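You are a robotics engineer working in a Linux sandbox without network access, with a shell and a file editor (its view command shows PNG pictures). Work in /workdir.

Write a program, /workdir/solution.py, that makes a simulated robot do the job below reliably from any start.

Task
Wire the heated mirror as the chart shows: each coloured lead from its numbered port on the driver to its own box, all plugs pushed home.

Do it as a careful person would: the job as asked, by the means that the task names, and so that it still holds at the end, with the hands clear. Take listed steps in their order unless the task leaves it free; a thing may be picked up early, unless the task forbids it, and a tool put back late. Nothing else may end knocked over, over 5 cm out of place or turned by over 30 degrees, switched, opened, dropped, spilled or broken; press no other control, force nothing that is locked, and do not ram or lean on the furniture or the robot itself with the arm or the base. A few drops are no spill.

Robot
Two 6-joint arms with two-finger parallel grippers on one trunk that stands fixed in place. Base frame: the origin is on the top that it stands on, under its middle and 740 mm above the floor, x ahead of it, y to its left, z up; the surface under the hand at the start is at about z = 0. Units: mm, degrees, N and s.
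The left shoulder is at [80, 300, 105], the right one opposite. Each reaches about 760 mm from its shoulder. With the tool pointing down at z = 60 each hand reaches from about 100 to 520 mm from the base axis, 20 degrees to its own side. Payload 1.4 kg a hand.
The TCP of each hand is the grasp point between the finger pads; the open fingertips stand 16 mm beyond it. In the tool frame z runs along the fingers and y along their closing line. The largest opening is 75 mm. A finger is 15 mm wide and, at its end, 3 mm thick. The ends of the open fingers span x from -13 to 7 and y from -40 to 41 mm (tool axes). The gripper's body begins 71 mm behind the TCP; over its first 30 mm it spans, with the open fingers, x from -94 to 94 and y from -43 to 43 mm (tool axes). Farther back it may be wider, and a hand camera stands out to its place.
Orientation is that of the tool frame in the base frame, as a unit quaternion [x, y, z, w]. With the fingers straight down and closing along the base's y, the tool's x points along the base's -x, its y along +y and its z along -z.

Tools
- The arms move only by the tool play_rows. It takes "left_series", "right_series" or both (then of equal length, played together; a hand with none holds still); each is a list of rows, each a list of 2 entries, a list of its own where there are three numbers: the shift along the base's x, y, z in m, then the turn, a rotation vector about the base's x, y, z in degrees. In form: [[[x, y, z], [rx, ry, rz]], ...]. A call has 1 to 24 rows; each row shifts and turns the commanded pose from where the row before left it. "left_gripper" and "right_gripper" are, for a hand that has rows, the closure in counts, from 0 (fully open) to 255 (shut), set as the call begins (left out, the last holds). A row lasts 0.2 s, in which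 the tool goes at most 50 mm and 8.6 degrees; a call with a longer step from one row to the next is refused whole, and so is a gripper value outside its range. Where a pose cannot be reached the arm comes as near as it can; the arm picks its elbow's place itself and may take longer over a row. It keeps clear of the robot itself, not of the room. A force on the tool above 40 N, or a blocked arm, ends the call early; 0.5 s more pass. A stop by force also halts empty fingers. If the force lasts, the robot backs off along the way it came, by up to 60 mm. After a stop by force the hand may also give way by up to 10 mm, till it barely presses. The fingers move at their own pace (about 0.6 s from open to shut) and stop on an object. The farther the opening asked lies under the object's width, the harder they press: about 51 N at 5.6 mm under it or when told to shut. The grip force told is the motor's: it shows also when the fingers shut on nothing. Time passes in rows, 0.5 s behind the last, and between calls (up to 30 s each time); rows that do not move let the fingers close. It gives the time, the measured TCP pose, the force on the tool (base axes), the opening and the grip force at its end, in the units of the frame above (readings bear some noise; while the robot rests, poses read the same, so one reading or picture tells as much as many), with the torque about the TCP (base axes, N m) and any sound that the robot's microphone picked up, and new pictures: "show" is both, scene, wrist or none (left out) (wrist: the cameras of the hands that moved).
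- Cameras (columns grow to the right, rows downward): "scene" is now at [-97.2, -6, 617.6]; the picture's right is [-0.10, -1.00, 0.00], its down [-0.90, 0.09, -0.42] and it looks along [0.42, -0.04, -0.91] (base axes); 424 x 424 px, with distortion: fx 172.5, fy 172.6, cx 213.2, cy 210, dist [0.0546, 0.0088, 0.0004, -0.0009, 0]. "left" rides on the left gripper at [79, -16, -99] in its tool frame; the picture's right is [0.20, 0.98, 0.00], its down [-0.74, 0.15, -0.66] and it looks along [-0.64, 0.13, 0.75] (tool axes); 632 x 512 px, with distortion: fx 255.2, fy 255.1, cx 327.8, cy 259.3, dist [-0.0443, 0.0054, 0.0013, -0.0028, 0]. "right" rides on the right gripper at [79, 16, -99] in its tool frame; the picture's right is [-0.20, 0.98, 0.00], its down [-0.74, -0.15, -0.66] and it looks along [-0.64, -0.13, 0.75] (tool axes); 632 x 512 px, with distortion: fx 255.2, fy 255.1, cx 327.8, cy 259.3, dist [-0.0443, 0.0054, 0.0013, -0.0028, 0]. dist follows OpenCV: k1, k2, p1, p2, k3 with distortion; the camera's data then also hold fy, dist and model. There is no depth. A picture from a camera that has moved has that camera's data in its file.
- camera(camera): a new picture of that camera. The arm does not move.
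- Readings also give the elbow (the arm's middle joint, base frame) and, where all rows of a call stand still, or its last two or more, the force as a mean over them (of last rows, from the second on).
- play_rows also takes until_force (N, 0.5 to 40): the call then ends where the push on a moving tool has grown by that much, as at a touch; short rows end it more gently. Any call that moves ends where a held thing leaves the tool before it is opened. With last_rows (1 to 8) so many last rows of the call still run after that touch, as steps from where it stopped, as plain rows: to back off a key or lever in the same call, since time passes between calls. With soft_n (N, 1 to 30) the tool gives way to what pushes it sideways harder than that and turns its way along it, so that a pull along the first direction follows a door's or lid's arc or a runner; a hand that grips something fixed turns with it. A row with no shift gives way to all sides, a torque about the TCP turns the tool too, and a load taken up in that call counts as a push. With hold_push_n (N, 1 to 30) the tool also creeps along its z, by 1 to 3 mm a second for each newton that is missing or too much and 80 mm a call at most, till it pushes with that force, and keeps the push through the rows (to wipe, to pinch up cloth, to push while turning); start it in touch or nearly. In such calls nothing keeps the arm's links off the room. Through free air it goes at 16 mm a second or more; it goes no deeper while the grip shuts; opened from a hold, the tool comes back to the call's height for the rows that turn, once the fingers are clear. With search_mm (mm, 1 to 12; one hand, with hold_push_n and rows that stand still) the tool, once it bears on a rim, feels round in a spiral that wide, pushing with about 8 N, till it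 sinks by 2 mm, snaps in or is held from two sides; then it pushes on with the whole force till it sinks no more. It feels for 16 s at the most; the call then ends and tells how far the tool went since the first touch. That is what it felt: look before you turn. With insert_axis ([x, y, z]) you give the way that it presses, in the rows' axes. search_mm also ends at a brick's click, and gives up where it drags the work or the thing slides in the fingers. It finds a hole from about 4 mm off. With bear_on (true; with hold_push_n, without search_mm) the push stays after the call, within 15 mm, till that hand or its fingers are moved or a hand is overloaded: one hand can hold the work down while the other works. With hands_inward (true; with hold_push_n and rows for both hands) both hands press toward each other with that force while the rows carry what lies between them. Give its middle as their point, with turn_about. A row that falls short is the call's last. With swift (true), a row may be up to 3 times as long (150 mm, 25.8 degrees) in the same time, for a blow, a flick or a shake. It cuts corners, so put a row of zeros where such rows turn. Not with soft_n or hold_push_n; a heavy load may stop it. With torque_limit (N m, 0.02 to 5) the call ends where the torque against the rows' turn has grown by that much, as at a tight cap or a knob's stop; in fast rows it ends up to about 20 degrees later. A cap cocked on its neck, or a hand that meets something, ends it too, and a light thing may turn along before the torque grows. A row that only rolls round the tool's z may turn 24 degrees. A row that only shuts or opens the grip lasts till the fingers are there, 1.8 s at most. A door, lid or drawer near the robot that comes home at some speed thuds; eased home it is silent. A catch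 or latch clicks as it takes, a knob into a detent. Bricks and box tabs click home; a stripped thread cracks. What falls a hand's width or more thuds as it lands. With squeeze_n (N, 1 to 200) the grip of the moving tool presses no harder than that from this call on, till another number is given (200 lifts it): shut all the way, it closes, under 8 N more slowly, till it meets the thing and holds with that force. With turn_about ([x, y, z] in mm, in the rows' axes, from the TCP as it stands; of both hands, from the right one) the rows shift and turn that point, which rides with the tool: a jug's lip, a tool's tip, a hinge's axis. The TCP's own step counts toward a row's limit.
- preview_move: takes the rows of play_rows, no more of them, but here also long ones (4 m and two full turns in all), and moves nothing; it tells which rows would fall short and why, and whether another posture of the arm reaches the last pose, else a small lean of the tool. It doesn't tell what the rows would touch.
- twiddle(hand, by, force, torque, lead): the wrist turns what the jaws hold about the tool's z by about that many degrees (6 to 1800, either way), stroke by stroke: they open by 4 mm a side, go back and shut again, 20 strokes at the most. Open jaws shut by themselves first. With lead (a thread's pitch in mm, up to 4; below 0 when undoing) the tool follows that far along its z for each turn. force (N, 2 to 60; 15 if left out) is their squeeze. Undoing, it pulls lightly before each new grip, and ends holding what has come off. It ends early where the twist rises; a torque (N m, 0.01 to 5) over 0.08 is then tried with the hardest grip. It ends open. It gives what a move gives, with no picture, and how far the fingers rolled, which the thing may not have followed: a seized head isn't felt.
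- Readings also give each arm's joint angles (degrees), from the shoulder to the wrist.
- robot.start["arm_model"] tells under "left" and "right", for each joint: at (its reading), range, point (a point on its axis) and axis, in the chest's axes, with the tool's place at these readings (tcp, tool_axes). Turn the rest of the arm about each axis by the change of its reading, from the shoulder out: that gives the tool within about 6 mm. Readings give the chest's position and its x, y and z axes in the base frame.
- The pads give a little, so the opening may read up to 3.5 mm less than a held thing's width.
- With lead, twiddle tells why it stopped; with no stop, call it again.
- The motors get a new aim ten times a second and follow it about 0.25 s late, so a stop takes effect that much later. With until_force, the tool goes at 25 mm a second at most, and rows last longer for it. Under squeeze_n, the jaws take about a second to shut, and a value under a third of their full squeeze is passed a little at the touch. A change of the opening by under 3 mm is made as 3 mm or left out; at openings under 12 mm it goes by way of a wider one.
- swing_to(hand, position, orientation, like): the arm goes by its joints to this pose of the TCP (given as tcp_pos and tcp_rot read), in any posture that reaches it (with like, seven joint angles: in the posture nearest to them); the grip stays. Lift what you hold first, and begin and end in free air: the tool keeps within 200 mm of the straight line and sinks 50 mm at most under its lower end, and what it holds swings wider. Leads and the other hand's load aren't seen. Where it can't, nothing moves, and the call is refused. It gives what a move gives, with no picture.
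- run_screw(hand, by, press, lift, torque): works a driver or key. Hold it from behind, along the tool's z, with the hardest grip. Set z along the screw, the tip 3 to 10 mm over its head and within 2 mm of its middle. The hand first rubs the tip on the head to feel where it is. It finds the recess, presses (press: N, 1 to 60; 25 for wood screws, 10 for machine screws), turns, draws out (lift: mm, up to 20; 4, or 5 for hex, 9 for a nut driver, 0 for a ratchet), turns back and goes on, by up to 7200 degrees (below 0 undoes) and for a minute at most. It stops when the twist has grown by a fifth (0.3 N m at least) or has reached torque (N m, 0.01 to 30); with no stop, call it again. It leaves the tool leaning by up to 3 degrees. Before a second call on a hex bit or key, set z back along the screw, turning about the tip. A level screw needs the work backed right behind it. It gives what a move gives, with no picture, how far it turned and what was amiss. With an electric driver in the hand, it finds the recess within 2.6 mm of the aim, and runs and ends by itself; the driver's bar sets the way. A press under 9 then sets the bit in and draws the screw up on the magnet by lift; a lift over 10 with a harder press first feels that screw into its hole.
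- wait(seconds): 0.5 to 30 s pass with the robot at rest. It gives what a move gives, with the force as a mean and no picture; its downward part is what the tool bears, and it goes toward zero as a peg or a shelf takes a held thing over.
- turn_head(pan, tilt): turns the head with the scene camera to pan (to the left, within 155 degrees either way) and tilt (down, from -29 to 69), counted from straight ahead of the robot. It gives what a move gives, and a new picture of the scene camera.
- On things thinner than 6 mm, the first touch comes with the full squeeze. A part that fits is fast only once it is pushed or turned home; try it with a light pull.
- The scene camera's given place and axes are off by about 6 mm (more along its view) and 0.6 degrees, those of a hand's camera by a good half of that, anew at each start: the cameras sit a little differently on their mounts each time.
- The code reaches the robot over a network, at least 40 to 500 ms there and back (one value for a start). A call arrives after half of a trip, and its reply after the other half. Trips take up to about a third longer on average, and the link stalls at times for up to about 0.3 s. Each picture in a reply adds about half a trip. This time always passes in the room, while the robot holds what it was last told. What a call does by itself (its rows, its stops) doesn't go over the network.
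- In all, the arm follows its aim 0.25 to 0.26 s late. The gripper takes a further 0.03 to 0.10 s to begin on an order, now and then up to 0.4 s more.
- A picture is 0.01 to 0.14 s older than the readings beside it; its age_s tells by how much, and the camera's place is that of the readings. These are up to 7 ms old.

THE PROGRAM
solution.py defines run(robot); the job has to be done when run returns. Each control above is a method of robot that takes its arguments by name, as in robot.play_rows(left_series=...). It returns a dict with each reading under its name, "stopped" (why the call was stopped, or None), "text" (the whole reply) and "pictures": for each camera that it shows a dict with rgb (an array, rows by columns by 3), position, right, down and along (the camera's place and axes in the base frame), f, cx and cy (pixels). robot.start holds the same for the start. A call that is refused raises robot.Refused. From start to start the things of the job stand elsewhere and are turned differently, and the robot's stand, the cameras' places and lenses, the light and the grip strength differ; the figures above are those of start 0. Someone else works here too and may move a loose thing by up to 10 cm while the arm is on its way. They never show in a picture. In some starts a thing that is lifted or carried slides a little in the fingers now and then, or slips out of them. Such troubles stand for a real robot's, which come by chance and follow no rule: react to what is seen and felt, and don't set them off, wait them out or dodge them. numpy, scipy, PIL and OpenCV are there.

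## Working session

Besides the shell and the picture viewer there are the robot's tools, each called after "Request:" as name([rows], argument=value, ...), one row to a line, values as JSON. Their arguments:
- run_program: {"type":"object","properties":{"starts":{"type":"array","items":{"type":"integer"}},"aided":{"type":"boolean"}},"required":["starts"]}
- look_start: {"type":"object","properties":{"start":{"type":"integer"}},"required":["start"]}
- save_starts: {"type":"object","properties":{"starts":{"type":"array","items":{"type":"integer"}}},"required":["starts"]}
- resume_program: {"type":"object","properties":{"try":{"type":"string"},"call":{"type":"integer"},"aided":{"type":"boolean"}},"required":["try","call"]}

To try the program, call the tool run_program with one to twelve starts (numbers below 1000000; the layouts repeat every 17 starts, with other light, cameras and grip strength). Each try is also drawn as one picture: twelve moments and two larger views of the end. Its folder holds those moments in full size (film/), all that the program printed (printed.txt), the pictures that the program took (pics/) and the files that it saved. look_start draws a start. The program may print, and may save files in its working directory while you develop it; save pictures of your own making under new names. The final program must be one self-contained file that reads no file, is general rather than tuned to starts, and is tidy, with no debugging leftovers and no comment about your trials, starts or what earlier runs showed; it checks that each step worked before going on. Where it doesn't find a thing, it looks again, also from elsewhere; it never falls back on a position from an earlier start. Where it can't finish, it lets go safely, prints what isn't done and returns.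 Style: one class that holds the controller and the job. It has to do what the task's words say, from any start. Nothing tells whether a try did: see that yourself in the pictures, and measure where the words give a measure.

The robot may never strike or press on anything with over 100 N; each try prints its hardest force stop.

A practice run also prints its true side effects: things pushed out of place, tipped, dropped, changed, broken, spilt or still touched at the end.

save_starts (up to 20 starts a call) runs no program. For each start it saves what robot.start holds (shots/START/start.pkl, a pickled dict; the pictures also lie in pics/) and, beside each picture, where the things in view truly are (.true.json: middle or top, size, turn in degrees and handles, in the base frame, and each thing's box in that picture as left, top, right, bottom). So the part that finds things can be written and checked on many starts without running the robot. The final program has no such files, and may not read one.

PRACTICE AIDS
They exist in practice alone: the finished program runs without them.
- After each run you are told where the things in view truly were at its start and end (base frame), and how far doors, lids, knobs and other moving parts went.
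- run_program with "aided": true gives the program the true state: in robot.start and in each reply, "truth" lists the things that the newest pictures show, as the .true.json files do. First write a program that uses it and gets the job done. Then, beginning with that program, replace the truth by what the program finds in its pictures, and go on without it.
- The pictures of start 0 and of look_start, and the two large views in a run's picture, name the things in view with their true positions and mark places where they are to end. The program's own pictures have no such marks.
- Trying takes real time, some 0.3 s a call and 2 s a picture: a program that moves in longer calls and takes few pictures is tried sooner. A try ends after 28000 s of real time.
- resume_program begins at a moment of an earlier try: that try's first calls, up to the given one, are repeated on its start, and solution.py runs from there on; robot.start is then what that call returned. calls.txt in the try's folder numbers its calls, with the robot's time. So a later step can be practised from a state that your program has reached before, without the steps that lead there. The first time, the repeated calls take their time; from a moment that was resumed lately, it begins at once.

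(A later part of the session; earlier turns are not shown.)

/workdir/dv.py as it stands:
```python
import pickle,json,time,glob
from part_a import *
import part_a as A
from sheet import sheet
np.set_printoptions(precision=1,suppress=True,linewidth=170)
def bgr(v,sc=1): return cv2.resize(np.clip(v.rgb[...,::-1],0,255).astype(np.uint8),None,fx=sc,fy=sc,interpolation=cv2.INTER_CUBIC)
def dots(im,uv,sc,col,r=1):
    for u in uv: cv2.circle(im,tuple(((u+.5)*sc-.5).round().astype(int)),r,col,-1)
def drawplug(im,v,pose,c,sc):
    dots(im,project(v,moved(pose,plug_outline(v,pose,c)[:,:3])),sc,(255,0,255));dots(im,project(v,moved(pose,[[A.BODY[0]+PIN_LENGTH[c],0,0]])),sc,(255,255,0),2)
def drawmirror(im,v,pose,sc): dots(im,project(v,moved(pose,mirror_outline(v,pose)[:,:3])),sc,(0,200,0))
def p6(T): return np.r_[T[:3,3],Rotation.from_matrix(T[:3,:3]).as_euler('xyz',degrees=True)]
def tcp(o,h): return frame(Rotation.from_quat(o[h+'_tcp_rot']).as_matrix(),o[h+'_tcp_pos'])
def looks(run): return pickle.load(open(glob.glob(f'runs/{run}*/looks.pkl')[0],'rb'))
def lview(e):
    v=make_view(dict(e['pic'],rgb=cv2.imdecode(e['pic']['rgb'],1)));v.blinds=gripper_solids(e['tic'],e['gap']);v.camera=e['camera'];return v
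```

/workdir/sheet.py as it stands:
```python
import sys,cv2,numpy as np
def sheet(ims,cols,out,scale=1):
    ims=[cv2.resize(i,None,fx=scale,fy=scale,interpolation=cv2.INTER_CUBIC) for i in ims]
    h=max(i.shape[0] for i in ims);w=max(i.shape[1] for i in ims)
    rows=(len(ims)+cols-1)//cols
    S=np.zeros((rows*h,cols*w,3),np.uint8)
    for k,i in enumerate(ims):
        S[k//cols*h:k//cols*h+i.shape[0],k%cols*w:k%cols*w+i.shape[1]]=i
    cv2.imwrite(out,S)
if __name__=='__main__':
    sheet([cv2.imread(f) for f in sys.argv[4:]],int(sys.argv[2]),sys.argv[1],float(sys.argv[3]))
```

```bash
cd /workdir; sed -n 1,350p part_b.py
```

```text
# ---------------------------------------------------------------- planning

def grip_on(forward, tilt):
    """The tool in the frame of a plug that it holds, with the pin pointing away from the camera or toward it."""
    return (shifted(-4.5, 0, 2.2 - BODY[2]) @ turned(z=0 if forward else 180) @ turned(y=180 - tilt)
            @ shifted(*-FINGERTIP))


GRIPS = [SimpleNamespace(hand=hand, pose=grip_on(forward, tilt), cost=cost) for hand in SIDES
         for forward, tilt, cost in ((True, 20, 0.0), (False, 0, 0.0), (False, -20, 0.15), (False, 15, 0.1))]
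# The corners of the slightly opened gripper, in the tool's frame.
GRIPPER_CORNERS = np.array([(x, side * y, z) for side in (1, -1) for back, front, y, z in (
    (-5, 3, 16, 16), (-17, 7, 19, 0), (-29, 8, 21, -13), (-40, 8, 28, -30), (-94, 94, 43, -71)) for x in (back, front)])
# Poses on the glass in which a plug may be laid, and the cells of the map of what lies there.
SPOTS = np.array([flat_pose(x, y, GLASS_Z + BODY[2], heading) for x in range(-110, 41, 15)
                  for y in range(-150, 151, 15) for heading in range(0, 360, 12)])
CELL = 3.0
CELLS = np.stack(np.meshgrid(np.arange(-180, 180, CELL), np.arange(-240, 240, CELL), [GLASS_Z + 2], indexing='ij'), -1)[:, :, 0]
BOX_TOPS = [(98, 155), (98, -155), (-85, 155), (-85, -155), (100, 65), (100, 0), (100, -65)]


def seat_of(name):
    """The pose of a plug that is home in this socket, in the mirror's frame."""
    return socket_pose(name) @ shifted(-BODY[0] - 0.3)


def levelled(pose):
    return flat_pose(*pose[:3, 3], heading_of(pose[:, 0]))


def points_of(poses, points):
    """Points given in each of a stack of poses."""
    return np.einsum('...ij,kj->...ki', poses[..., :3, :3], np.array(points, float)) + poses[..., None, :3, 3]


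def box_distance(points):
    outside = np.maximum(np.maximum(BOXES[:, 0] - points[..., None, :], points[..., None, :] - BOXES[:, 1]), 0)
    return norm(outside, axis=-1).min((-2, -1))


def cell_distance(taken, points):
    """How near each set of points comes to the taken cells of the map."""
    distance = CELL * np.minimum(cv2.distanceTransform((~taken).astype(np.uint8), cv2.DIST_L2, 5), 100)
    index = np.clip(np.round((points - CELLS[0, 0])[..., :2] / CELL).astype(int), 0, np.array(taken.shape) - 1)
    return distance[index[..., 0], index[..., 1]].min(-1)


def shortfall(value, wanted):
    return np.maximum(wanted - value, 0)


# ---------------------------------------------------------------- the job

OPEN, SHUT = 160, 255
TRAVEL_Z = 115.0
CORD_SPAN = 320.0
HELD_DOUBT = (3, 1, 3, 1, 5, 2)
BRACE_FORCE = np.array([0, 0, -20.0])
PUSHES = (14, 19, 24, 28, 32)
REST = [[0, 0, 0], [0, 0, 0]]
OTHER = {'left': 'right', 'right': 'left'}


class Setback(Exception):
    """A step that did not work out."""


class MirrorWirer:
    def __init__(self, robot):
        self.robot = robot
        self.state = robot.start
        # Learnt as the job goes: how far each arm's six joints are off their readings; the mirror's x, y, heading.
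        self.estimate = np.zeros(15)
        self.covariance = np.diag([2.0] * 12 + [15, 15, 3]) ** 2
        self.residual = {hand: np.eye(4) for hand in SIDES}
        self.tool_in_camera = {}
        self.bracing = None
        self.held = None
        self.wiring = {}
        self.loose = {}
        self.seated = {}
        self.cords = {colour: np.zeros(CELLS.shape[:2], bool) for colour in COLOURS}

    # ---- readings and beliefs

    def call(self, name, **arguments):
        try:
            reply = getattr(self.robot, name)(**arguments)
        except self.robot.Refused as refusal:
            raise Setback(f'{name} was refused: {refusal}') from None
        if 'time' in reply:
            self.state = reply
        return reply

    @property
    def mirror(self):
        return flat_pose(*self.estimate[12:14], 0, self.estimate[14])

    def offsets(self, hand, estimate=None):
        return (self.estimate if estimate is None else estimate)[slice(0, 6) if hand == 'left' else slice(6, 12)]

    def read_pose(self, hand):
        return frame(Rotation.from_quat(self.state[hand + '_tcp_rot']).as_matrix(), self.state[hand + '_tcp_pos'])

    def read_joints(self, hand):
        return joints_for(hand, self.read_pose(hand))

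    def gap(self, hand):
        return self.state[hand + '_finger_gap']

    def tool(self, hand):
        """Where the tool is believed to be."""
        return tool_pose(hand, self.read_joints(hand) + self.offsets(hand)) @ self.residual[hand]

    def joints(self, hand, poses):
        """The joint readings at which the tool is believed to be at these poses."""
        return joints_for(hand, poses @ inv(self.residual[hand])) - self.offsets(hand)

    def on_glass(self, point):
        return (np.abs(moved(inv(self.mirror), point)[:2]) < GLASS_HALF).all()

    def floor(self, point):
        return (GLASS_Z, 0.15) if self.on_glass(point) else (7.0, 2.0)

    # ---- moving

    def play(self, hand, path, closure=None, rest=0):
        """Plays the steps between these poses. Gives the reason if it was stopped."""
        rows = [[((b[:3, 3] - a[:3, 3]) / 1000).tolist(), turn_of(b @ inv(a)).tolist()] for a, b in zip(path, path[1:])]
        rows += [REST] * rest
        options = {} if closure is None else {hand + '_gripper': closure}
        for first in range(0, len(rows), 24):
            if self.call('play_rows', **{hand + '_series': rows[first:first + 24]}, **options)['stopped']:
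                self.bracing = None
                raise Setback(f'the {hand} hand was stopped: {self.state["stopped"]}')

    def go(self, hand, *goals, pace=30.0, closure=None):
        """Takes the tool through these poses: straight where they lie near each other, else by the joints."""
        path = [self.read_pose(hand)]
        for goal in goals:
            start, end = joints_for(hand, path[-1]), self.joints(hand, goal)
            if room_in(end).min() < -5:
                raise Setback(f'the {hand} arm cannot reach its goal')
            origin, target = path[-1][:3, 3], tool_pose(hand, end)[:3, 3]
            trial = [tool_pose(hand, joints) for joints in np.linspace(start, end, 9)]
            count = 1 + int(8 * max(max(norm(b[:3, 3] - a[:3, 3]) / pace, norm(turn_of(b @ inv(a))) / 7)
                                    for a, b in zip(trial, trial[1:])))
            straight = slice(0 if norm((target - origin)[:2]) < 80 else 2, 3)
            for part in np.arange(1, count + 1) / count:
                path.append(tool_pose(hand, start + part * (end - start)))
                path[-1][straight, 3] = (origin + part * (target - origin))[straight]
        self.play(hand, path, closure)

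    def eased(self, hand, pose, height=0.0):
        """The pose, at this height at least and leaning outward just as far as the arm needs to reach it."""
        heading = heading_of(pose[:3, 3] - arm_base(hand))
        leans = [turned(z=heading) @ turned(y=-angle) @ turned(z=-heading) for angle in range(0, 61, 3)]
        poses = np.array([frame((lean @ pose)[:3, :3], (*pose[:2, 3], max(pose[2, 3], height))) for lean in leans])
        return poses[np.argmax(np.minimum(room_in(self.joints(hand, poses))[:, :5].min(1), 3))]

    def cross(self, hand, goal, height=TRAVEL_Z, **options):
        """Up, across and down again."""
        self.go(hand, self.eased(hand, self.tool(hand), height), self.eased(hand, goal, height), self.eased(hand, goal),
                **options)

    def travel(self, hand, goal, **options):
        self.park(OTHER[hand])
        self.cross(hand, goal, **options)

    def park(self, hand):
        goal = flat_pose(*arm_base(hand)[:2], 150, 75 * SIDES[hand]) @ shifted(250) @ turned(y=170)
        if norm(self.tool(hand)[:3, 3] - goal[:3, 3]) > 40:
            self.cross(hand, goal, 130.0, pace=40.0)

    def work_fingers(self, hand, closure):
        self.play(hand, [], closure, rest=3)

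    # ---- looking

    def picture(self, camera):
        return make_view(self.call('camera', camera=camera)['pictures'][camera])

    def look(self, hand, spreads=(13,)):
        """A picture from the hand, with the camera's pose. It corrects the beliefs where it shows the mirror."""
        view = self.picture(hand)
        view.blinds = gripper_solids(self.tool_in_camera[hand], self.gap(hand))
        guess = self.tool_in_camera[hand] @ inv(self.tool(hand)) @ self.mirror
        for spread in spreads:
            view.fit = fit_mirror(view, guess, spread)
            if view.fit.share > 0.68:
                break
        view.registered = view.fit.good > 50 and view.fit.share > 0.55
        if view.registered:
            self.learn(hand, view.fit)
        view.camera = self.tool(hand) @ inv(self.tool_in_camera[hand])
        if view.registered:
            self.map_cords(view)
        return view

    def look_at_mirror(self, hand):
        """A picture that has to show the mirror. If that has been moved, the head seeks it anew."""
        view = self.look(hand, (13, 39))
        if not view.registered and self.spot_mirror_in(self.head_view(0, 58)):
            view = self.look(hand, (39,))
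        if not view.registered:
            raise Setback('the mirror is not where it was')
        return view

    def learn(self, hand, fit):
        """A Kalman step with the tool's pose as seen against the mirror."""
        seen, joints = inv(fit.pose) @ self.tool_in_camera[hand], self.read_joints(hand)

        def miss(estimate):
            mirror = flat_pose(*estimate[12:14], 0, estimate[14])
            expected = inv(mirror) @ tool_pose(hand, joints + self.offsets(hand, estimate))
            return np.r_[seen[:3, 3] - expected[:3, 3], turn_of(seen @ inv(expected))]

        error = miss(self.estimate)
        slopes = np.array([error - miss(self.estimate + step / 10) for step in np.eye(15)]).T * 10
        lever = np.block([[np.eye(3), np.cross(np.eye(3), seen[:3, 3]).T], [np.zeros((3, 3)), np.degrees(np.eye(3))]])
        sight_noise = 2 * lever @ fit.covariance @ lever.T
        noise = sight_noise + np.diag([1.5, 1.5, 1.5, 0.4, 0.4, 0.4]) ** 2
        if error @ inv(slopes @ self.covariance @ slopes.T + noise) @ error > 30:
            self.covariance[12:, 12:] += np.diag([30, 30, 8]) ** 2
        weight = inv(slopes @ self.covariance @ slopes.T + noise)
        gain = self.covariance @ slopes.T @ weight
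        self.estimate = self.estimate + gain @ error
        self.covariance += np.diag([0.02] * 12 + [0.2, 0.2, 0.05]) ** 2 - gain @ slopes @ self.covariance
        flaw = sight_noise @ weight @ error
        seen = frame((turned(*-flaw[3:]) @ seen)[:3, :3], seen[:3, 3] - flaw[:3])
        self.residual[hand] = inv(tool_pose(hand, joints + self.offsets(hand))) @ self.mirror @ seen

    def map_cords(self, view):
        """Notes which cells of the glass in view have a lead on them."""
        cells, pose = CELLS.reshape(-1, 3), inv(view.camera) @ self.mirror
        points, eye = moved(pose, cells), inv(pose)[:3, 3]
        pixels = project(view, points)
        seen = ((pixels > 2) & (pixels < np.array(view.rgb.shape[1::-1]) - 3)).all(1) & (points[:, 2] > 30)
        seen &= (norm(points, axis=1) < 2 * eye[2]) & ~hidden(view.blinds, points, np.zeros(3))
        for colour in COLOURS:
            if not (self.held and self.held.colour == colour):
                self.cords[colour].reshape(-1)[seen] = sample(colour_mask(view, colour), pixels)[seen] > 0.4

    def overlook(self, point, hand=None):
        """Looks down on a point of the table with the nearer hand."""
        hand = hand or ('left' if point[1] > 0 else 'right')
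        way = np.asarray(point[:2]) - arm_base(hand)[:2]
        above = flat_pose(*arm_base(hand)[:2], 140, heading_of(way)) @ shifted(np.clip(norm(way), 170, 440))
        self.travel(hand, above @ turned(y=180), closure=OPEN)
        return self.look_near(hand, point)

    def look_near(self, hand, point):
        return self.look_at_mirror(hand) if self.on_glass((*point[:2], 0)) else self.look(hand)

    def head_view(self, pan, tilt):
        return make_view(self.call('turn_head', pan=pan, tilt=tilt)['pictures']['scene'])

    def spot_mirror_in(self, scene):
        place, score = spot_mirror(scene)
        if score > 0.3:
            self.estimate[12:] = place
            self.covariance[12:, 12:] += np.diag([15, 15, 3]) ** 2
        return score > 0.3

    def scene_views(self):
        """Pictures from the head, turned another way each time, with the arms out of the way."""
        for hand in SIDES:
            self.park(hand)
        for pan, tilt in ((0, 58), (20, 50), (-15, 50), (35, 62), (0, 40), (-35, 62), (10, 66), (30, 40)):
            yield self.head_view(pan, tilt)

    def find_mirror(self):
        """Spots the mirror from the head, then measures it, and where each camera sits, from the hands."""
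        for scene in self.scene_views():
            if self.spot_mirror_in(scene) and all(self.calibrate(hand) for hand in SIDES):
                return scene
        raise Setback('the mirror was not found')

    def calibrate(self, hand):
        for x, y in ((-20, 50), (-50, 90), (10, 20)):
            point = moved(self.mirror, (x, SIDES[hand] * y, 130))
            self.travel(hand, flat_pose(*point, heading_of(point - arm_base(hand))) @ turned(y=180), closure=0)
            if hand not in self.tool_in_camera:
                view = self.picture(hand)
                fit = fit_fingers(view, inv(view.pose) @ self.read_pose(hand), self.gap(hand))
                if fit.share < 0.75:
                    continue
                self.tool_in_camera[hand] = fit.pose
            if self.look(hand, (39,)).registered:
                return True
        return False

    def find_wiring(self):
        """Reads the chart till two pictures agree."""
        readings = []
        for scene in self.scene_views():
            reading = read_chart(scene)
            if reading and reading in readings:
                self.wiring = reading
                return
            readings.append(reading)
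        raise Setback('the chart could not be read')

    def depth_in(self, view, colour, name):
        """How far short of home a plug of this colour sits in a socket; None if the picture shows none there."""
        seat = inv(view.camera) @ self.mirror @ seat_of(name)
        fits = [fit_plug(view, colour, seat @ shifted(x) @ turned(x=roll), (3, 1, 1.5, 12, 5, 3))
                for x, roll in product((0, -6), (0, 20, -20))]
        fit = max(fits, key=lambda fit: fit.good)
        if fit.share < 0.5 or plug_likeness(view, colour, fit.pose, 1)[0] < 0.3:
            return None
        eye, nose = inv(seat)[:3, 3], moved(inv(seat) @ fit.pose, (BODY[0], 0, 0))
        nose += (eye - nose) * nose[2] / (nose[2] - eye[2])
        return BODY[0] - nose[0] if abs(nose[1]) < 3 else None

    def loose_in(self, view, colour):
        """The poses of the plugs of a colour in a picture that lie about or hang in a socket's mouth."""
        eye, hanging, raised = view.camera[:3, 3], [], []
        for name in self.wiring[colour]:
            depth = 0 if name in self.seated else self.depth_in(view, colour, name) if view.registered else None
            if depth is not None:
                raised.append(self.mirror @ seat_of(name) @ shifted(-depth))
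                hanging += [] if name in self.seated else raised[-1:]
        lying = [plug.pose for plug in find_plugs(view, view.camera, colour, self.floor)]
        return hanging + [pose for pose in lying if all(
            norm(np.cross(other[:3, 3] - eye, pose[:3, 3] - eye)) > 14 * norm(pose[:3, 3] - eye) for other in raised)]

    def survey(self, colour, count, hints):
        """Finds this many loose plugs of a colour: at the hints, else where the head sees them, else all over."""
        def places():
            yield from hints
            yield from spot_plugs(next(self.scene_views()), colour)[:4]
            for y, x in product((70, -70, 230, -230, 390, -390, 530, -530), (-90, 50)):
                yield moved(self.mirror, (x, y, 0))

        found = []
        for place in places():
            if any(norm(pose[:2, 3] - place[:2]) < 25 for pose in found):
                continue
            for pose in self.loose_in(self.overlook(place), colour):
                if all(norm(pose[:2, 3] - other[:2, 3]) > 18 for other in found):
                    found.append(pose)
            if len(found) >= count:
                return sorted(found[:count], key=lambda pose: norm(pose[:2, 3] - self.mirror[:2, 3]))
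        raise Setback(f'the {colour} plugs were not found')

    def follow(self, hand, colour, expected, within):
        """Looks for a lying plug near where it is expected."""
```

```bash
cd /workdir; sed -n 351,690p part_b.py
```

```text
        view = self.look_near(hand, expected[:3, 3])
        near = [pose for pose in self.loose_in(view, colour) if norm(pose[:2, 3] - expected[:2, 3]) < within]
        if not near:
            raise Setback(f'the {colour} plug is not where it was')
        return min(near, key=lambda pose: norm(pose[:2, 3] - expected[:2, 3]))

    def refresh(self, hand, colour):
        """Looks over the mirror and notes where the springy cord has left a lead's loose plugs."""
        plugs = self.loose[colour]
        if not plugs:
            return
        lying = [plug[:3, 3] for plug in plugs if self.on_glass(plug[:3, 3])]
        found = self.loose_in(self.overlook(np.mean(lying or [self.mirror[:3, 3]], axis=0), hand), colour)
        if found:
            apart = np.array([[norm(pose[:2, 3] - plug[:2, 3]) for pose in found] for plug in plugs])
            for old, new in zip(*linear_sum_assignment(np.minimum(apart, 150) ** 2)):
                if apart[old, new] < 150:
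                    plugs[old] = found[new]

    # ---- planning

    def grip_cost(self, grip, plugs, play):
        """What it costs to have the grip on plugs lying like this, if they may yet turn by play degrees."""
        tools = plugs @ grip.pose
        room = room_in(self.joints(grip.hand, tools))
        clear = box_distance(points_of(inv(self.mirror) @ tools, GRIPPER_CORNERS))
        cost = 0.03 * shortfall(room[..., 5], 8 + play) + 0.03 * shortfall(room[..., :5].min(-1), 8)
        return np.where((room.min(-1) > 2) & (clear > 0), cost + grip.cost + 0.1 * shortfall(clear, 6), np.inf)

    def braces(self, hand):
        """The ways in which a hand can press the mirror down by one of its boxes."""
        ways = []
        for top, roll, lean in product(BOX_TOPS, (0, -70, 70), (0, 15, 30)):
            point = moved(self.mirror, (*top, BOXES[0, 1, 2]))
            pose = (flat_pose(*point, heading_of(point - arm_base(hand))) @ turned(y=-lean) @ turned(z=roll)
                    @ turned(y=180) @ shifted(*-FINGERTIP))
            joints = self.joints(hand, pose)
            if room_in(joints).min() > 5:
                aims = loaded(hand, joints, FINGERTIP, BRACE_FORCE)
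                if room_in(aims).min() > 1 and norm((tool_pose(hand, aims) - tool_pose(hand, joints))[:3, 3]) < 85:
                    ways.append(SimpleNamespace(pose=inv(self.mirror) @ pose, cost=0.005 * lean + 0.001 * abs(roll),
                                                balls=np.r_[arm_balls(hand, joints), arm_balls(hand, aims)]))
        return ways

    def endings(self, name):
        """For each grip, the best way to push a plug into this socket while the other hand braces the mirror."""
        braces = {hand: self.braces(hand) for hand in SIDES}
        best = [SimpleNamespace(cost=np.inf) for _ in GRIPS]
        for (index, grip), lean in product(enumerate(GRIPS), (0, 10, -10, 20, -20)):
            seat = self.mirror @ seat_of(name) @ turned(x=lean)
            stances = [self.joints(grip.hand, seat @ shifted(x) @ grip.pose) for x in (0, -35)]
            if room_in(np.array(stances)).min() < 4:
                continue
            stances.append(loaded(grip.hand, stances[0], moved(inv(grip.pose), (20, 0, 0)), PUSHES[-2] * seat[:3, 0]))
            room = room_in(np.array(stances)).min()
            balls = np.concatenate([arm_balls(grip.hand, joints) for joints in stances])
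            for brace in braces[OTHER[grip.hand]] if room > 0 else ():
                clear = (norm(balls[:, None, :3] - brace.balls[:, :3], axis=2) - balls[:, 3:] - brace.balls[:, 3]).min()
                off_line = abs((inv(seat_of(name)) @ brace.pose)[1, 3])
                cost = (0.025 * abs(lean) + 0.03 * shortfall(room, 12) + brace.cost + 0.02 * shortfall(clear, 60)
                        + 0.001 * off_line)
                if clear > 15 and cost < best[index].cost:
                    best[index] = SimpleNamespace(cost=cost, lean=lean, brace=brace.pose)
        return best

    def spot_costs(self, colour, partner):
        """How ill each spot suits a plug of this lead: too near boxes, cords, its sockets or its partner."""
        body = points_of(SPOTS, [(x, 0, 0) for x in (-30, -15, 0, 12, 24)])
        others = np.any([self.cords[other] for other in COLOURS if other != colour], axis=0)
        lanes = np.concatenate([moved(seat_of(name), [(x, 0, -14) for x in range(-60, 15, 15)])
                                for name in set(self.wiring[colour]) | set(self.seated)])
        kept = np.r_[lanes, moved(inv(self.mirror) @ partner, [(x, 0, 0) for x in (-45, -30, -15, 0, 20)])]
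        apart = norm(body[:, :, None] - kept, axis=3).min((1, 2))
        clear = np.minimum(box_distance(body), GLASS_HALF[0] + 8 + body[..., 0].min(1))
        cost = (0.08 * shortfall(cell_distance(others, body), 24) + 0.04 * shortfall(apart, 55)
                + 0.03 * shortfall(cell_distance(self.cords[colour], body), 16) + 0.03 * shortfall(clear, 40))
        return np.where((clear > 18) & (apart > 22), cost, np.inf)

    def plan(self, colour, plug, name, partner):
        """For each grip, the best next move of a lying plug: into its socket, or to a spot for another grip."""
        spots, spot_costs = self.mirror @ SPOTS, self.spot_costs(colour, partner)
        endings = self.endings(name)
        laying = np.array([self.grip_cost(grip, spots, 0) for grip in GRIPS]) + spot_costs
        taking = np.array([self.grip_cost(grip, spots, 20) for grip in GRIPS]) + 1
        to_go = np.array([ending.cost for ending in endings])
        for _ in range(3):
            onward = (taking + to_go[:, None]).min(0)
            to_go = np.minimum(to_go, (laying + onward).min(1) + 0.4)
        tails = points_of(spots, [(-30, 0, 0)])[:, 0]
        trail = moved(plug, (-160, 0, 0)) - tails
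        bend = np.abs(wrapped(np.degrees(np.arctan2(-trail[:, 1], -trail[:, 0]) - np.arctan2(*spots[:, 1::-1, 0].T))))
        stretch = norm(tails - moved(partner, (-30, 0, 0)), axis=1)
        laying += onward + 0.02 * shortfall(45, bend) + 0.04 * shortfall(CORD_SPAN, stretch)
        laying[:, (norm(spots[:, :2, 3] - plug[:2, 3], axis=1) < 30) & (spots[:, :3, 0] @ plug[:3, 0] > 0.9)] = np.inf
        within_cord = norm(moved(self.mirror @ seat_of(name), (-60, 0, 0)) - moved(partner, (-30, 0, 0))) < CORD_SPAN
        moves = []
        for grip, ending, costs in zip(GRIPS, endings, laying):
            ends = within_cord and ending.cost <= costs.min()
            cost = self.grip_cost(grip, levelled(plug), 0) + (ending.cost if ends else costs.min())
            moves.append(SimpleNamespace(grip=grip, cost=cost, ending=ending if ends else None, spot=SPOTS[costs.argmin()]))
        return moves

    # ---- handling plugs

    def take(self, colour, plug, grip, spot):
        """Picks up a plug that the hand hovers over. spot is where it can be laid down again."""
        hand = grip.hand
        self.go(hand, self.eased(hand, shifted(z=20) @ levelled(plug) @ grip.pose))
        plug = self.follow(hand, colour, plug, 12)
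        for _ in range(3):
            self.go(hand, levelled(plug) @ grip.pose, pace=8.0)
            plug = self.follow(hand, colour, plug, 12)
            off = (inv(levelled(plug)) @ self.tool(hand) - grip.pose)[:3, 3]
            if (np.abs(off) < (2.0, 3.0, 2.0)).all():
                break
        self.work_fingers(hand, SHUT)
        if not 10.5 < self.gap(hand) < 13.8:
            self.release(hand)
            raise Setback(f'the fingers did not close on the {colour} plug alone')
        self.look(hand)
        lay = inv(self.tool(hand)) @ plug
        pitch = np.degrees(np.arctan2(-lay[2, 0], lay[0, 0]))
        taken = shifted(lay[0, 3], 0, lay[2, 3]) @ turned(y=pitch) @ turned(x=180 if lay[0, 0] > 0 else 0)
        self.held = SimpleNamespace(hand=hand, colour=colour, spot=spot, taken=taken, pose=taken, sightings=[], true=True)
        self.withdraw()

    def fit_held(self, view):
        """The held plug's pose against the one in which it was taken; None if the picture does not show it."""
        held, camera = self.held, self.tool_in_camera[self.held.hand]
        fits = [fit_plug(view, held.colour, camera @ held.pose, HELD_DOUBT)]
        if fits[0].share < 0.55:
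            fits += [fit_plug(view, held.colour, camera @ held.taken @ shifted(x, 0, z) @ turned(y=pitch), HELD_DOUBT)
                     for x, z, pitch in product((-6, 0, 6), (-4, 0, 4), (-20, 0, 20))]
        fit = max(fits, key=lambda fit: fit.good)
        return inv(camera @ held.taken) @ fit.pose if fit.share > 0.5 else None

    def watch(self):
        """Looks at the mirror and the held plug. Gives the plug's pose in the mirror's frame.

        The picture tells little about the plug's distance, so that is kept as it was when the plug was taken.
        """
        held = self.held
        if self.gap(held.hand) < 10.5:
            raise Setback(f'the {held.colour} plug slipped out')
        slip = self.fit_held(self.look_at_mirror(held.hand))
        if slip is not None:
            sight = inv(self.tool_in_camera[held.hand] @ held.taken)[:3, 3] - slip[:3, 3]
            held.sightings.append([*slip[:3, 3] - sight * (sight @ slip[:3, 3]) / (sight @ sight), turn_of(slip)[1]])
            *shift, pitch = np.median(held.sightings[-3:], axis=0)
            held.pose = held.taken @ shifted(*shift) @ turned(y=pitch if abs(pitch) > 3.5 else 0)
            held.true = norm(shift) < 3.5 and abs(pitch) < 9
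        return inv(self.mirror) @ self.tool(held.hand) @ held.pose

    def holding(self, pose):
        """The tool's pose that puts the held plug at this pose in the mirror's frame."""
        return self.mirror @ pose @ inv(self.held.pose)

    def release(self, hand):
        self.held = None
        self.work_fingers(hand, OPEN)
        self.go(hand, self.eased(hand, self.tool(hand) @ shifted(z=-55)), pace=20.0)

    def withdraw(self):
        """Draws the held plug back along its pin if that is in or near a socket."""
        hand = self.held.hand
        plug = inv(self.mirror) @ self.tool(hand) @ self.held.pose
        for name in SOCKETS:
            offset = (inv(seat_of(name)) @ plug)[:3, 3]
            if offset[0] > -20 and norm(offset[1:]) < 8:
                self.go(hand, self.holding(plug @ shifted(-24 - offset[0])), pace=6.0)

    def lay(self):
        """Lays the held plug on the glass, coming in along its pin so that the cord trails."""
        hand, spot = self.held.hand, self.held.spot
        self.travel(hand, self.holding(spot @ shifted(-20, 0, 50)), pace=22.0)
        self.watch()
        self.go(hand, self.holding(spot @ shifted(-12, 0, 10)), pace=15.0)
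        self.watch()
        self.go(hand, self.holding(spot @ shifted(z=0.3)), pace=5.0)
        self.release(hand)

    def brace(self, hand, pose):
        """Presses the mirror down with shut fingers on one of its boxes."""
        self.cross(hand, self.mirror @ shifted(z=25) @ pose, 130.0, closure=SHUT)
        self.look(hand)
        self.go(hand, self.mirror @ pose, pace=8.0)
        joints = self.read_joints(hand)
        path = [tool_pose(hand, loaded(hand, joints, FINGERTIP, part * BRACE_FORCE)) for part in np.linspace(0, 1, 9)]
        self.bracing = (hand, path)
        self.play(hand, path)

    def unbrace(self):
        if self.bracing:
            (hand, path), self.bracing = self.bracing, None
            self.play(hand, path[::-1])
            self.park(hand)

    def line_up(self, seat, offset):
        """Brings the pin's tip up to the hole along its axis. The joints stick and slip, so it looks at each step."""
        hand, pin = self.held.hand, PIN_LENGTH[self.held.colour]
        away = 13.0
        for step in range(12):
            self.go(hand, self.holding(seat @ shifted(-pin - away, *offset)), pace=4.0)
            tip = moved(inv(seat) @ self.watch(), (BODY[0] + pin, 0, 0)) - (BODY[0], *offset)
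            miss = norm(tip[1:])
            if tip[0] > -4 and miss < 0.7 + 0.1 * step:
                return True
            away = max(2.0, 0.5 * -tip[0]) if miss < 2.5 or tip[0] < -6 else 7.0
        return False

    def push(self, force):
        """One firm push along the pin, let up again at once. The aims are set so that the soft wrist stays straight."""
        hand, tool = self.held.hand, self.read_pose(self.held.hand)
        joints, axis, point = self.read_joints(hand), (tool @ self.held.pose)[:3, 0], moved(self.held.pose, (20, 0, 0))
        path = [shifted(*6 * part * axis) @ tool_pose(hand, loaded(hand, joints, point, part * force * axis))
                for part in np.linspace(0, 1, 11)]
        self.play(hand, path + path[-1:] + path[::-1])
        return 'snap' in self.state['text']

    def drive_home(self, seat):
        """Slides the lined-up pin in and pushes ever harder till the plug snaps home. Gives up if the pin missed."""
        hand, pin = self.held.hand, PIN_LENGTH[self.held.colour]
        self.go(hand, self.tool(hand) @ self.held.pose @ shifted(8) @ inv(self.held.pose), pace=2.0)
        for force in PUSHES:
            snapped = 'snap' in self.state['text'] or self.push(force)
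            short = -(inv(seat) @ self.watch())[0, 3]
            if short < (4.0 if snapped else 0.8):
                return True
            if short > pin - 1.5 and force > PUSHES[0] or short > pin - 0.5 or not self.held.true:
                break
        return False

    def insert(self, name, ending):
        """Takes the held plug to its socket and pushes it home. If that fails, the plug is still held, clear of it."""
        hand, colour = self.held.hand, self.held.colour
        seat = seat_of(name) @ turned(x=ending.lean)
        before = seat @ shifted(-PIN_LENGTH[colour] - 22)
        self.travel(hand, self.holding(shifted(z=40) @ before), pace=22.0)
        self.watch()
        if not self.held.true:
            return False
        self.brace(OTHER[hand], ending.brace)
        self.watch()
        self.go(hand, self.holding(before), pace=15.0)
        self.watch()
        for offset in ((0, 0), (0, -2), (0, 2), (0, 0)):
            if self.held.true and self.line_up(seat, offset) and self.drive_home(seat):
                self.release(hand)
                self.seated[name] = colour
                break
            self.withdraw()
        self.unbrace()
        return name in self.seated

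    def check(self, view, names):
        """Forgets those of these sockets in which a picture does not show the plug home."""
        for name in names:
            depth = self.depth_in(view, self.seated[name], name)
            if depth is None or depth > 3.0:
                self.loose.pop(self.seated.pop(name), None)

    # ---- the job itself

    def advance(self, colour, names):
        """Moves one plug of a lead a step on: first both onto the mirror, then each into its socket."""
        plugs = self.loose[colour]
        index = next((i for i, plug in enumerate(plugs) if not self.on_glass(plug[:3, 3])), 0)
        partner = plugs[1 - index] if len(plugs) > 1 else self.mirror @ seat_of(*set(self.wiring[colour]) - set(names))
        moves = self.plan(colour, plugs[index], names[index], partner)
        choice = np.argmin([move.cost for move in moves])
        grip = GRIPS[choice]
        if np.isinf(moves[choice].cost):
            raise Setback(f'no hand can take the {colour} plug where it lies')
        self.travel(grip.hand, shifted(z=60) @ levelled(plugs[index]) @ grip.pose, closure=OPEN)
        expected, plugs[index] = plugs[index], self.follow(grip.hand, colour, plugs[index], 40)
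        moves = self.plan(colour, plugs[index], names[index], partner)
        move = moves[choice]
        if not move.cost < min(other.cost for other in moves) + 0.4 or expected[:3, 0] @ plugs[index][:3, 0] < 0.5:
            return
        self.take(colour, plugs[index], grip, move.spot)
        if move.ending and self.insert(names[index], move.ending):
            del plugs[index]
        else:
            self.lay()
            plugs[index] = self.mirror @ move.spot
        self.refresh(grip.hand, colour)

    def recover(self):
        """Lays down what is held and takes both hands away, as far as each of these steps is possible."""
        def lay_down():
            if self.held and self.gap(self.held.hand) > 10.5:
                self.withdraw()
                self.unbrace()
                self.lay()

        def let_go():
            if self.held:
                self.release(self.held.hand)

        for step in (lay_down, let_go, self.unbrace, lambda: self.park('left'), lambda: self.park('right')):
            try:
                step()
            except Setback as setback:
                print(f'Setback: {setback}')

    def wire(self, colour, hints):
        setbacks = 0
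        for _ in range(24):
            names = [name for name in self.wiring[colour] if name not in self.seated]
            if not names or setbacks > 5:
                return
            try:
                if colour not in self.loose:
                    self.loose[colour] = self.survey(colour, len(names), hints)
                self.advance(colour, names)
            except Setback as setback:
                print(f'Setback: {setback}')
                setbacks += 1
                hints = [plug[:2, 3] for plug in self.loose.pop(colour, [])]
                self.recover()

    def run(self):
        self.find_wiring()
        scene = self.find_mirror()
        self.hints = {colour: spot_plugs(scene, colour)[:1] for colour in COLOURS}
        self.finish()

    def finish(self):
        hints = self.hints
        for colour in sorted(COLOURS, key=lambda c: norm(hints[c][0] - self.mirror[:2, 3]) if hints[c] else 1000):
            self.wire(colour, hints[colour])
        for hand in SIDES:
            self.park(hand)
        print('Home:', self.seated)
```

```bash
cd /workdir; cat dev.py; cat mk.sh tr.sh show.py; cat e5.py; ls runs; ls runs/017_start5
```

```text
import pickle, time as _time, traceback
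np.set_printoptions(precision=1, suppress=True, linewidth=200)
def p6(T): return np.r_[T[:3,3],Rotation.from_matrix(T[:3,:3]).as_euler('xyz',degrees=True)]
class Dev(MirrorWirer):
    def __init__(s,robot):
        super().__init__(robot); s.n=0; s.looks=[]; s.snaps={}; s.truth=robot.start.get('truth',[]); s.t0=_time.time()
    def say(s,*a):
        with open('trace.txt','a') as f: print('%3d %4.0f'%(s.n,s.state['time']),*a,file=f)
    def call(s,name,**k):
        o=super().call(name,**k); s.n+=1
        if o.get('truth'): s.truth=o['truth']
        if o.get('pictures'): s.pic=o['pictures']
        if o.get('stopped'): s.say('STOP',o['stopped'][:160])
        if o.get('heard'): s.say('HEARD',o['heard'])
        if name=='turn_head': s.looks.append(dict(n=s.n,hand='scene',pic=s.packed('scene')))
        return o
    def packed(s,c):
        pic=dict(s.pic[c]); pic['rgb']=cv2.imencode('.jpg',pic['rgb'],[cv2.IMWRITE_JPEG_QUALITY,97,cv2.IMWRITE_JPEG_SAMPLING_FACTOR,cv2.IMWRITE_JPEG_SAMPLING_FACTOR_444])[1]; return pic
    def true(s,name,near=None):
        T=[t for t in s.truth if t['name']==name]
        if near is not None: T=sorted(T,key=lambda t:norm(np.array(t['centre'])-near))[:1]
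        return [(*map(int,t['centre']),t.get('yaw'),t.get('tilt')) for t in T]
    def look(s,hand,spread=(13,)):
        b=s.tool(hand); v=super().look(hand,spread); s.view=v
        s.say('    look',hand[0],'%d %.2f'%(v.fit.good,v.fit.share),'' if v.registered else 'NOREG','corr',p6(inv(b)@s.tool(hand)),'F',s.state[hand+'_force'],'gap',s.gap(hand))
        s.looks.append(dict(n=s.n,hand=hand,pic=s.packed(hand),camera=v.camera,mirror=s.mirror,tic=s.tool_in_camera[hand],gap=s.gap(hand),reg=v.registered,truth=s.truth,held=dict(vars(s.held)) if s.held else None,state={k:x for k,x in s.state.items() if k not in('pictures','truth','text')}))
        return v
    def follow(s,hand,colour,expected,within):
        p=super().follow(hand,colour,expected,within);s.say('   plug',p6(p),'in tool',p6(inv(s.tool(hand))@p),s.true(colour+' plug',p[:3,3]));return p
    def loose_in(s,view,colour):
        s.say('    found',[(p.pose[:2,3].round().tolist(),round(p.share,2),round(p.likeness,2)) for p in find_plugs(view,view.camera,colour,s.floor)]) if DETAIL else 0
        return super().loose_in(view,colour)
    def fit_held(s,view):
        f=super().fit_held(view);s.heldtxt='none' if f is None else str(p6(f)[[0,1,2,4]]);return f
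    def watch(s):
        p=super().watch();T=s.true(s.held.colour+' plug',(s.mirror@p)[:3,3]);M=[t for t in s.truth if t['name']=='heated mirror'];tr=''
        if M: s.M=flat_pose(*M[0]['centre'][:2],0,M[0]['yaw']+90)
        if T and hasattr(s,'M'): tr=moved(inv(s.M@s.ref),T[0][:3])
        s.say('   at',p6(inv(s.ref)@p),'true',tr,T[0][4] if T else '','held',s.heldtxt,'' if s.held.true else 'UNTRUE');return p
    def advance(s,colour,names):
        s.snaps[s.n]=pickle.dumps({k:v for k,v in vars(s).items() if k in KEEP});s.say('ADVANCE',colour,names);super().advance(colour,names)
    def push(s,force):
        r=super().push(force);s.say('   push',force,r);return r
    def brace(s,hand,pose):
        super().brace(hand,pose);s.say('   braced',hand,s.state[hand+'_force'])
    def depth_in(s,view,colour,name):
        d=super().depth_in(view,colour,name)
        if d is not None or name in s.seated: s.say('   depth',colour,name,d and round(d,1))
        return d
    def plan(s,colour,plug,name,partner):
        M=super().plan(colour,plug,name,partner);i=int(np.argmin([m.cost for m in M]));m=M[i]
        s.say(' plan',colour,name,'from',p6(inv(s.mirror)@plug)[[0,1,5]],np.array([x.cost for x in M]),i,('END lean %d brace %s'%(m.ending.lean,p6(m.ending.brace))) if m.ending else p6(m.spot)[[0,1,5]]);return M
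    def lay(s):
        s.ref=s.held.spot;s.say('LAY',s.held.colour,s.held.hand,p6(s.ref)[[0,1,5]]);super().lay()
    def refresh(s,hand,colour):
        a=[p6(inv(s.mirror)@p)[[0,1,5]] for p in s.loose[colour]];super().refresh(hand,colour);s.say('  refresh',*a,'->',*[p6(inv(s.mirror)@p)[[0,1,5]] for p in s.loose[colour]],s.true(colour+' plug'))
    def insert(s,name,ending):
        s.ref=seat_of(name)@turned(x=ending.lean);s.say('INSERT',s.held.colour,s.held.hand,name,'lean',ending.lean,'mirror',s.estimate[12:],s.true('heated mirror'));r=super().insert(name,ending);s.say('SEATED' if r else 'FAILED',name,s.estimate[12:]);return r
    def recover(s):
        import sys;s.say('SETBACK',sys.exc_info()[1]);s.backs=getattr(s,'backs',0)+1
        if s.backs>MAXBACK: raise RuntimeError('too many setbacks')
        super().recover()
    def save(s):
        s.say('END',len(s.seated),'real %.0f s'%(_time.time()-s.t0));pickle.dump(s.looks,open('looks.pkl','wb'));pickle.dump(s.snaps,open('snaps.pkl','wb'))
KEEP=('estimate','covariance','residual','tool_in_camera','held','wiring','loose','seated','cords','hints')
RESUME=None;DETAIL=False;MAXBACK=3
def run(robot):
    s=Dev(robot)
    try:
        if RESUME:
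            vars(s).update(pickle.loads(pickle.load(open('/workdir/runs/%s/snaps.pkl'%RESUME[0],'rb'))[RESUME[1]]));s.n=RESUME[1];s.finish()
        else: s.run()
    except Exception: s.say('CRASH',traceback.format_exc()[-700:].replace('\n',' | '));print('CRASH',traceback.format_exc()[-80:])
    finally:s.save()
#!/bin/bash
cat part_a.py part_b.py dev.py "$@" > solution.py
python3 -c "import ast;ast.parse(open('solution.py').read())"
#!/bin/bash
# tr.sh run from to : terse trace
awk -v a=${2:-0} -v b=${3:-9999} '$1>=a && $1<=b' runs/$1*/trace.txt | grep -v "${4:- look \| plug \[\|ADVANCE}" | sed -E 's/\[ +/[/g; s/ +/ /g; s/ brace \[.*//; s/ \[\(.*//; s/\. / /g' | cut -c1-150
# show.py run n1 n2 ... : hand pictures with fitted mirror drawn
import sys
from dv import *
ims=[];run=None
for a in sys.argv[1:]:
    if '_' in a: L=looks(a);continue
    e=min([e for e in L if e['hand']!='scene'],key=lambda e:abs(e['n']-int(a)));v=lview(e);im=bgr(v)
    drawmirror(im,v,inv(e['camera'])@e['mirror'],1)
    if e['held']: drawplug(im,v,e['tic']@e['held']['pose'],e['held']['colour'],1)
    cv2.putText(im,'%d %s %s'%(e['n'],e['hand'],e['reg']),(5,20),0,.6,(255,0,255),2);ims.append(im[:400,40:600])
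sheet(ims,min(len(ims),3),'v/a.png')

def run(robot):
    s=Dev(robot)
    e=[e for e in pickle.load(open('/workdir/runs/012_start5/looks.pkl','rb')) if e['n']==102][0]
    h='right';s.estimate[12:]=p6(e['mirror'])[[0,1,5]];s.tool_in_camera[h]=e['tic'];s.residual[h]=inv(s.read_pose(h))@e['camera']@e['tic']
    s.held=SimpleNamespace(**e['held']);s.ref=seat_of('1')@turned(x=20)
    s.watch()
    q=s.read_joints(h);start=s.read_pose(h)@s.held.pose;pt=moved(s.held.pose,(20,0,0));ax=start[:3,0];R=start[:3,:3]
    last=q
    def rep(tag):
        o=s.state;s.say(tag,'F',R.T@o[h+'_force'],'M',R.T@np.array(o[h+'_moment'])*10,'plug',p6(inv(start)@s.read_pose(h)@s.held.pose),'LF',o['left_force'],o['stopped'],[l for l in o['text'].split('\n') if not l.startswith(('right','chest','head','left_','time'))])
    def rows_of(P): return [[((b[:3,3]-a[:3,3])/1000).tolist(),turn_of(b@inv(a)).tolist()] for a,b in zip(P,P[1:])]
    def ramp(Fs): return rows_of([tool_pose(h,loaded(h,q,pt,F*ax)) for F in Fs])
    def rebrace():
        s.aims={};s.aim('left',loaded('left',s.read_joints('left'),FINGERTIP,np.array([0,0,-24.])))
    def trial(tag,rows,**k):
        s.call('play_rows',right_series=rows,**k);rep(tag)
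        if s.state['stopped']: rebrace();return True
    for F in(4,8,12):trial('seat',ramp(np.linspace(F-4,F,5))+[REST]*3,hold_push_n=F,insert_axis=ax.tolist())
    trial('V2 plain long',ramp(np.linspace(12,30,19))+[REST]*5)
    q=s.read_joints(h)
    trial('V5 plain updown',ramp(np.r_[np.linspace(0,28,11),28,28,28,np.linspace(28,0,11)]))
    q=s.read_joints(h)
    if not trial('V6 soft',ramp(np.linspace(0,28,20))+[REST]*5,soft_n=30): trial('back',ramp(np.linspace(28,0,12)))
    q=s.read_joints(h)
    if not trial('V3 hold',ramp(np.linspace(0,28,15))+[REST]*10,hold_push_n=26,insert_axis=ax.tolist()): trial('back',ramp(np.linspace(28,0,12)),hold_push_n=1,insert_axis=ax.tolist())
    q=s.read_joints(h)
    if not trial('V4 bear',ramp(np.linspace(0,28,15))+[REST]*10,hold_push_n=26,insert_axis=ax.tolist(),bear_on=True): trial('back',ramp(np.linspace(28,0,12)),hold_push_n=1,insert_axis=ax.tolist())
    s.watch();s.say(s.true('heated mirror'))
    s.save()
002_start1
003_start0
004_start0
005_start12
006_start0
007_start0
008_start0
008_start13
009_start0
009_start13
010_start0
010_start13
011_start0
011_start13
012_start0
012_start13
012_start5
013_start5
014_start5
015_start5
016_start5
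017_start0
017_start13
017_start5
calls.txt
film
film.png
looks.pkl
pics
printed.txt
snaps.pkl
solution.py
trace.txt
```

```bash
cd /workdir; cat dv.py; ./tr.sh 017_start5 0 140 | head -90; cat runs/017_start5/printed.txt | tail -20
```

```text
import pickle,json,time,glob
from part_a import *
import part_a as A
from sheet import sheet
np.set_printoptions(precision=1,suppress=True,linewidth=170)
def bgr(v,sc=1): return cv2.resize(np.clip(v.rgb[...,::-1],0,255).astype(np.uint8),None,fx=sc,fy=sc,interpolation=cv2.INTER_CUBIC)
def dots(im,uv,sc,col,r=1):
    for u in uv: cv2.circle(im,tuple(((u+.5)*sc-.5).round().astype(int)),r,col,-1)
def drawplug(im,v,pose,c,sc):
    dots(im,project(v,moved(pose,plug_outline(v,pose,c)[:,:3])),sc,(255,0,255));dots(im,project(v,moved(pose,[[A.BODY[0]+PIN_LENGTH[c],0,0]])),sc,(255,255,0),2)
def drawmirror(im,v,pose,sc): dots(im,project(v,moved(pose,mirror_outline(v,pose)[:,:3])),sc,(0,200,0))
def p6(T): return np.r_[T[:3,3],Rotation.from_matrix(T[:3,:3]).as_euler('xyz',degrees=True)]
def tcp(o,h): return frame(Rotation.from_quat(o[h+'_tcp_rot']).as_matrix(),o[h+'_tcp_pos'])
def looks(run): return pickle.load(open(glob.glob(f'runs/{run}*/looks.pkl')[0],'rb'))
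def lview(e):
    v=make_view(dict(e['pic'],rgb=cv2.imdecode(e['pic']['rgb'],1)));v.blinds=gripper_solids(e['tic'],e['gap']);v.camera=e['camera'];return v
 21 55 plan yellow 1 from [-3.2 -373.8 -159.9] [inf inf inf inf inf 2.4 2.7 2.6] 5 [-20 -75 84.]
 23 60 plan yellow 1 from [-2.4 -370.5 -159.2] [inf inf inf inf inf 2.4 2.7 2.6] 5 [-20 -60 84.]
 29 67 LAY yellow right [-20 -60 84.]
 31 73 at [-16.6 -1.9 48 0.2 -0.6 0.2] true [-16.7 -3.1 49.5] 92 held [1.3 0.2 0 -2.4] 
 33 75 at [-12.7 -2.9 9.2 0 -0.3 -0.2] true [-12.3 -3.9 10.5] 91 held [2.3 0.1 1.5 -2.4] 
 38 84 refresh [-20 -60 84.] [16.5 -412.6 -158.5] -> [-20.6 -59.5 119.2] [17.2 -412.6 -158.4]
 38 84 plan yellow LAMP A from [17.2 -412.6 -158.4] [inf inf inf inf 2.4 2.3 2.6 2.5] 5 [-80 45 -144.]
 40 90 plan yellow LAMP A from [9.6 -407.1 -123.8] [inf inf inf inf 2.2 2.3 2.6 2.5] 4 [-50 90 36.]
 46 98 LAY yellow right [-80 45 -144.]
 49 107 at [-19.2 1.9 53.6 1.3 -0.4 0 ] true [-19 1.6 54.5] 91 held [0.4 0.2 1.2 1.2] 
 51 108 at [-13.4 2.2 8.5 0.4 0.1 0 ] true [-13.2 2.2 9.5] 90 held [0.7 0.1 1.5 -1.5] 
 56 115 refresh [-17.9 -61.6 119.7] [-80 45 -144.] -> [38.8 -175.1 168.3] [-75.1 42.2 157.9]
 56 115 plan yellow 1 from [38.8 -175.1 168.3] [inf inf inf inf inf 2.4 inf 2.5] 5 [-95 -30 108.]
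 58 120 plan yellow 1 from [39.5 -176.1 169.3] [inf inf inf inf inf 2.5 inf 2.5] 5 [-95 -30 108.]
 68 130 LAY yellow right [-95 -30 108.]
 70 135 at [-18.8 0.5 36.6 -0.1 -1 0.2] true [-18.8 0.3 37.5] 91 held [1.2 0.2 1.4 -2.4] 
 72 137 at [-11.9 -0.9 9.8 -0.1 -0.5 -0.2] true [-12 -1.5 11.5] 91 held [1.6 0.1 1.5 -3.7] 
 77 146 refresh [-95 -30 108.] [-74.5 42.6 157.9] -> [-95 -27.8 110.5] [-54.2 46.8 95.9]
 77 146 plan yellow 1 from [-95 -27.8 110.5] [inf inf inf inf 1.3 2.3 2.6 2.5] 4 END lean 20
 79 152 plan yellow 1 from [-95.2 -28 108.7] [inf inf inf inf 1.3 2.3 2.6 2.6] 4 END lean 20
 85 159 INSERT yellow right 1 lean 20 mirror [290.4 -225.5 -11.8]
 87 165 at [-31 12.3 39.6 0.5 0 0.2] true [-30.6 12.5 39.1] 90 held [-1 0.2 0.9 -0.7] 
 92 178 braced left [1.8, -2.9, 21.9]
 93 178 at [-31.3 12.1 39.3 0.5 0 0.2] true [-30.6 12.5 39.1] 90 held [-0.4 0.2 0.4 -1.2] 
 95 180 at [-30.1 0.3 -1.1 0 0 0.2] true [-30 0.2 -1.1] 90 held [0.5 -0.1 -0.1 -2.1] 
 97 182 at [-26.2 -0.7 -3 -0.3 0.2 -0.1] true [-25.9 -0.7 -2.9] 90 held [-0.6 0 0.9 -0.1] 
 99 183 at [-14.4 0.3 1.2 -0.4 -0.3 -0.3] true [-13.5 0.4 2 ] 90 held [-0.7 0.1 0.9 -1 ] 
101 185 at [-13.6 -0.5 0.2 -0.1 -0.1 -0 ] true [-13.5 -0.3 0.1] 90 held [-1.2 0.2 1.1 -1.2] 
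103 186 at [-12.5 -1.7 -1.7 -0.2 0.3 -0.2] true [-12.4 -1.7 -1.5] 90 held [-1 0.3 0.8 -1.4] 
105 188 at [-13.2 0.3 0.7 0.1 -0.1 0 ] true [-12.6 0.2 1 ] 90 held [-1.4 0.1 1.1 -1.5] 
107 195 push 14 False
108 195 at [-2 -0.1 0.3 0.5 -0.8 0.2] true [-1.4 0.4 0.9] 91 held [-1.3 0 0.9 -0 ] 
109 198 STOP stopped in row 10 (right hand): the arm was blocked; the commanded pose is now the measured one
109 198 HEARD snap
109 198 SETBACK the right hand was stopped: stopped in row 10 (right hand): the arm was blocked; the commanded pose is now the measured one
110 200 LAY yellow right [-20 -75 72.]
113 211 STOP stopped in row 15 (right hand): the held thing left the tool; the commanded pose is now the measured one
120 225 depth yellow 1 1.8
120 225 plan yellow 1 from [61.7 63 -0 ] [inf inf inf inf 3.8 inf inf inf] 4 [25 120 0.]
122 231 depth yellow 1 1.7
122 231 plan yellow 1 from [61.8 63 0 ] [inf inf inf inf 3.8 inf inf inf] 4 [25 120 0.]
124 234 depth yellow 1 1.0
126 236 depth yellow 1 1.6
129 240 LAY yellow right [25 120 0.]
133 245 at [-25.2 -37.7 44 -0.9 2.8 -12.6] true [-25.3 -37.4 44.5] 89 held [-2.4 0 0.9 -0.1] 
135 248 at [-16.1 1.8 15.5 0.4 0.6 -0.7] true [-15.7 1.4 15.5] 92 held [-3.5 -0.1 1.3 -1.5] 
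140 255 refresh [25 120 0.] [-7.2 109.6 65.1] -> [21.3 123.6 3.4] [-10.1 163.2 39.8]
140 255 plan yellow 1 from [21.3 123.6 3.4] [0.7 0.8 0.9 inf 2.1 inf inf inf] 0 END lean -20
Setback: the right hand was stopped: stopped in row 10 (right hand): the arm was blocked; the commanded pose is now the measured one
Setback: the right hand was stopped: stopped in row 15 (right hand): the held thing left the tool; the commanded pose is now the measured one
Setback: the mirror is not where it was
Setback: the left hand was stopped: stopped in row 24 (left hand): the held thing left the tool; the commanded pose is now the measured one
Setback: the green plug is not where it was
Setback: the green plug is not where it was
CRASH         ^^^^^^^^^^^^^^^^^^^^^^^^^^^^^^^^^^^^^^^
RuntimeError: too many setbacks
```

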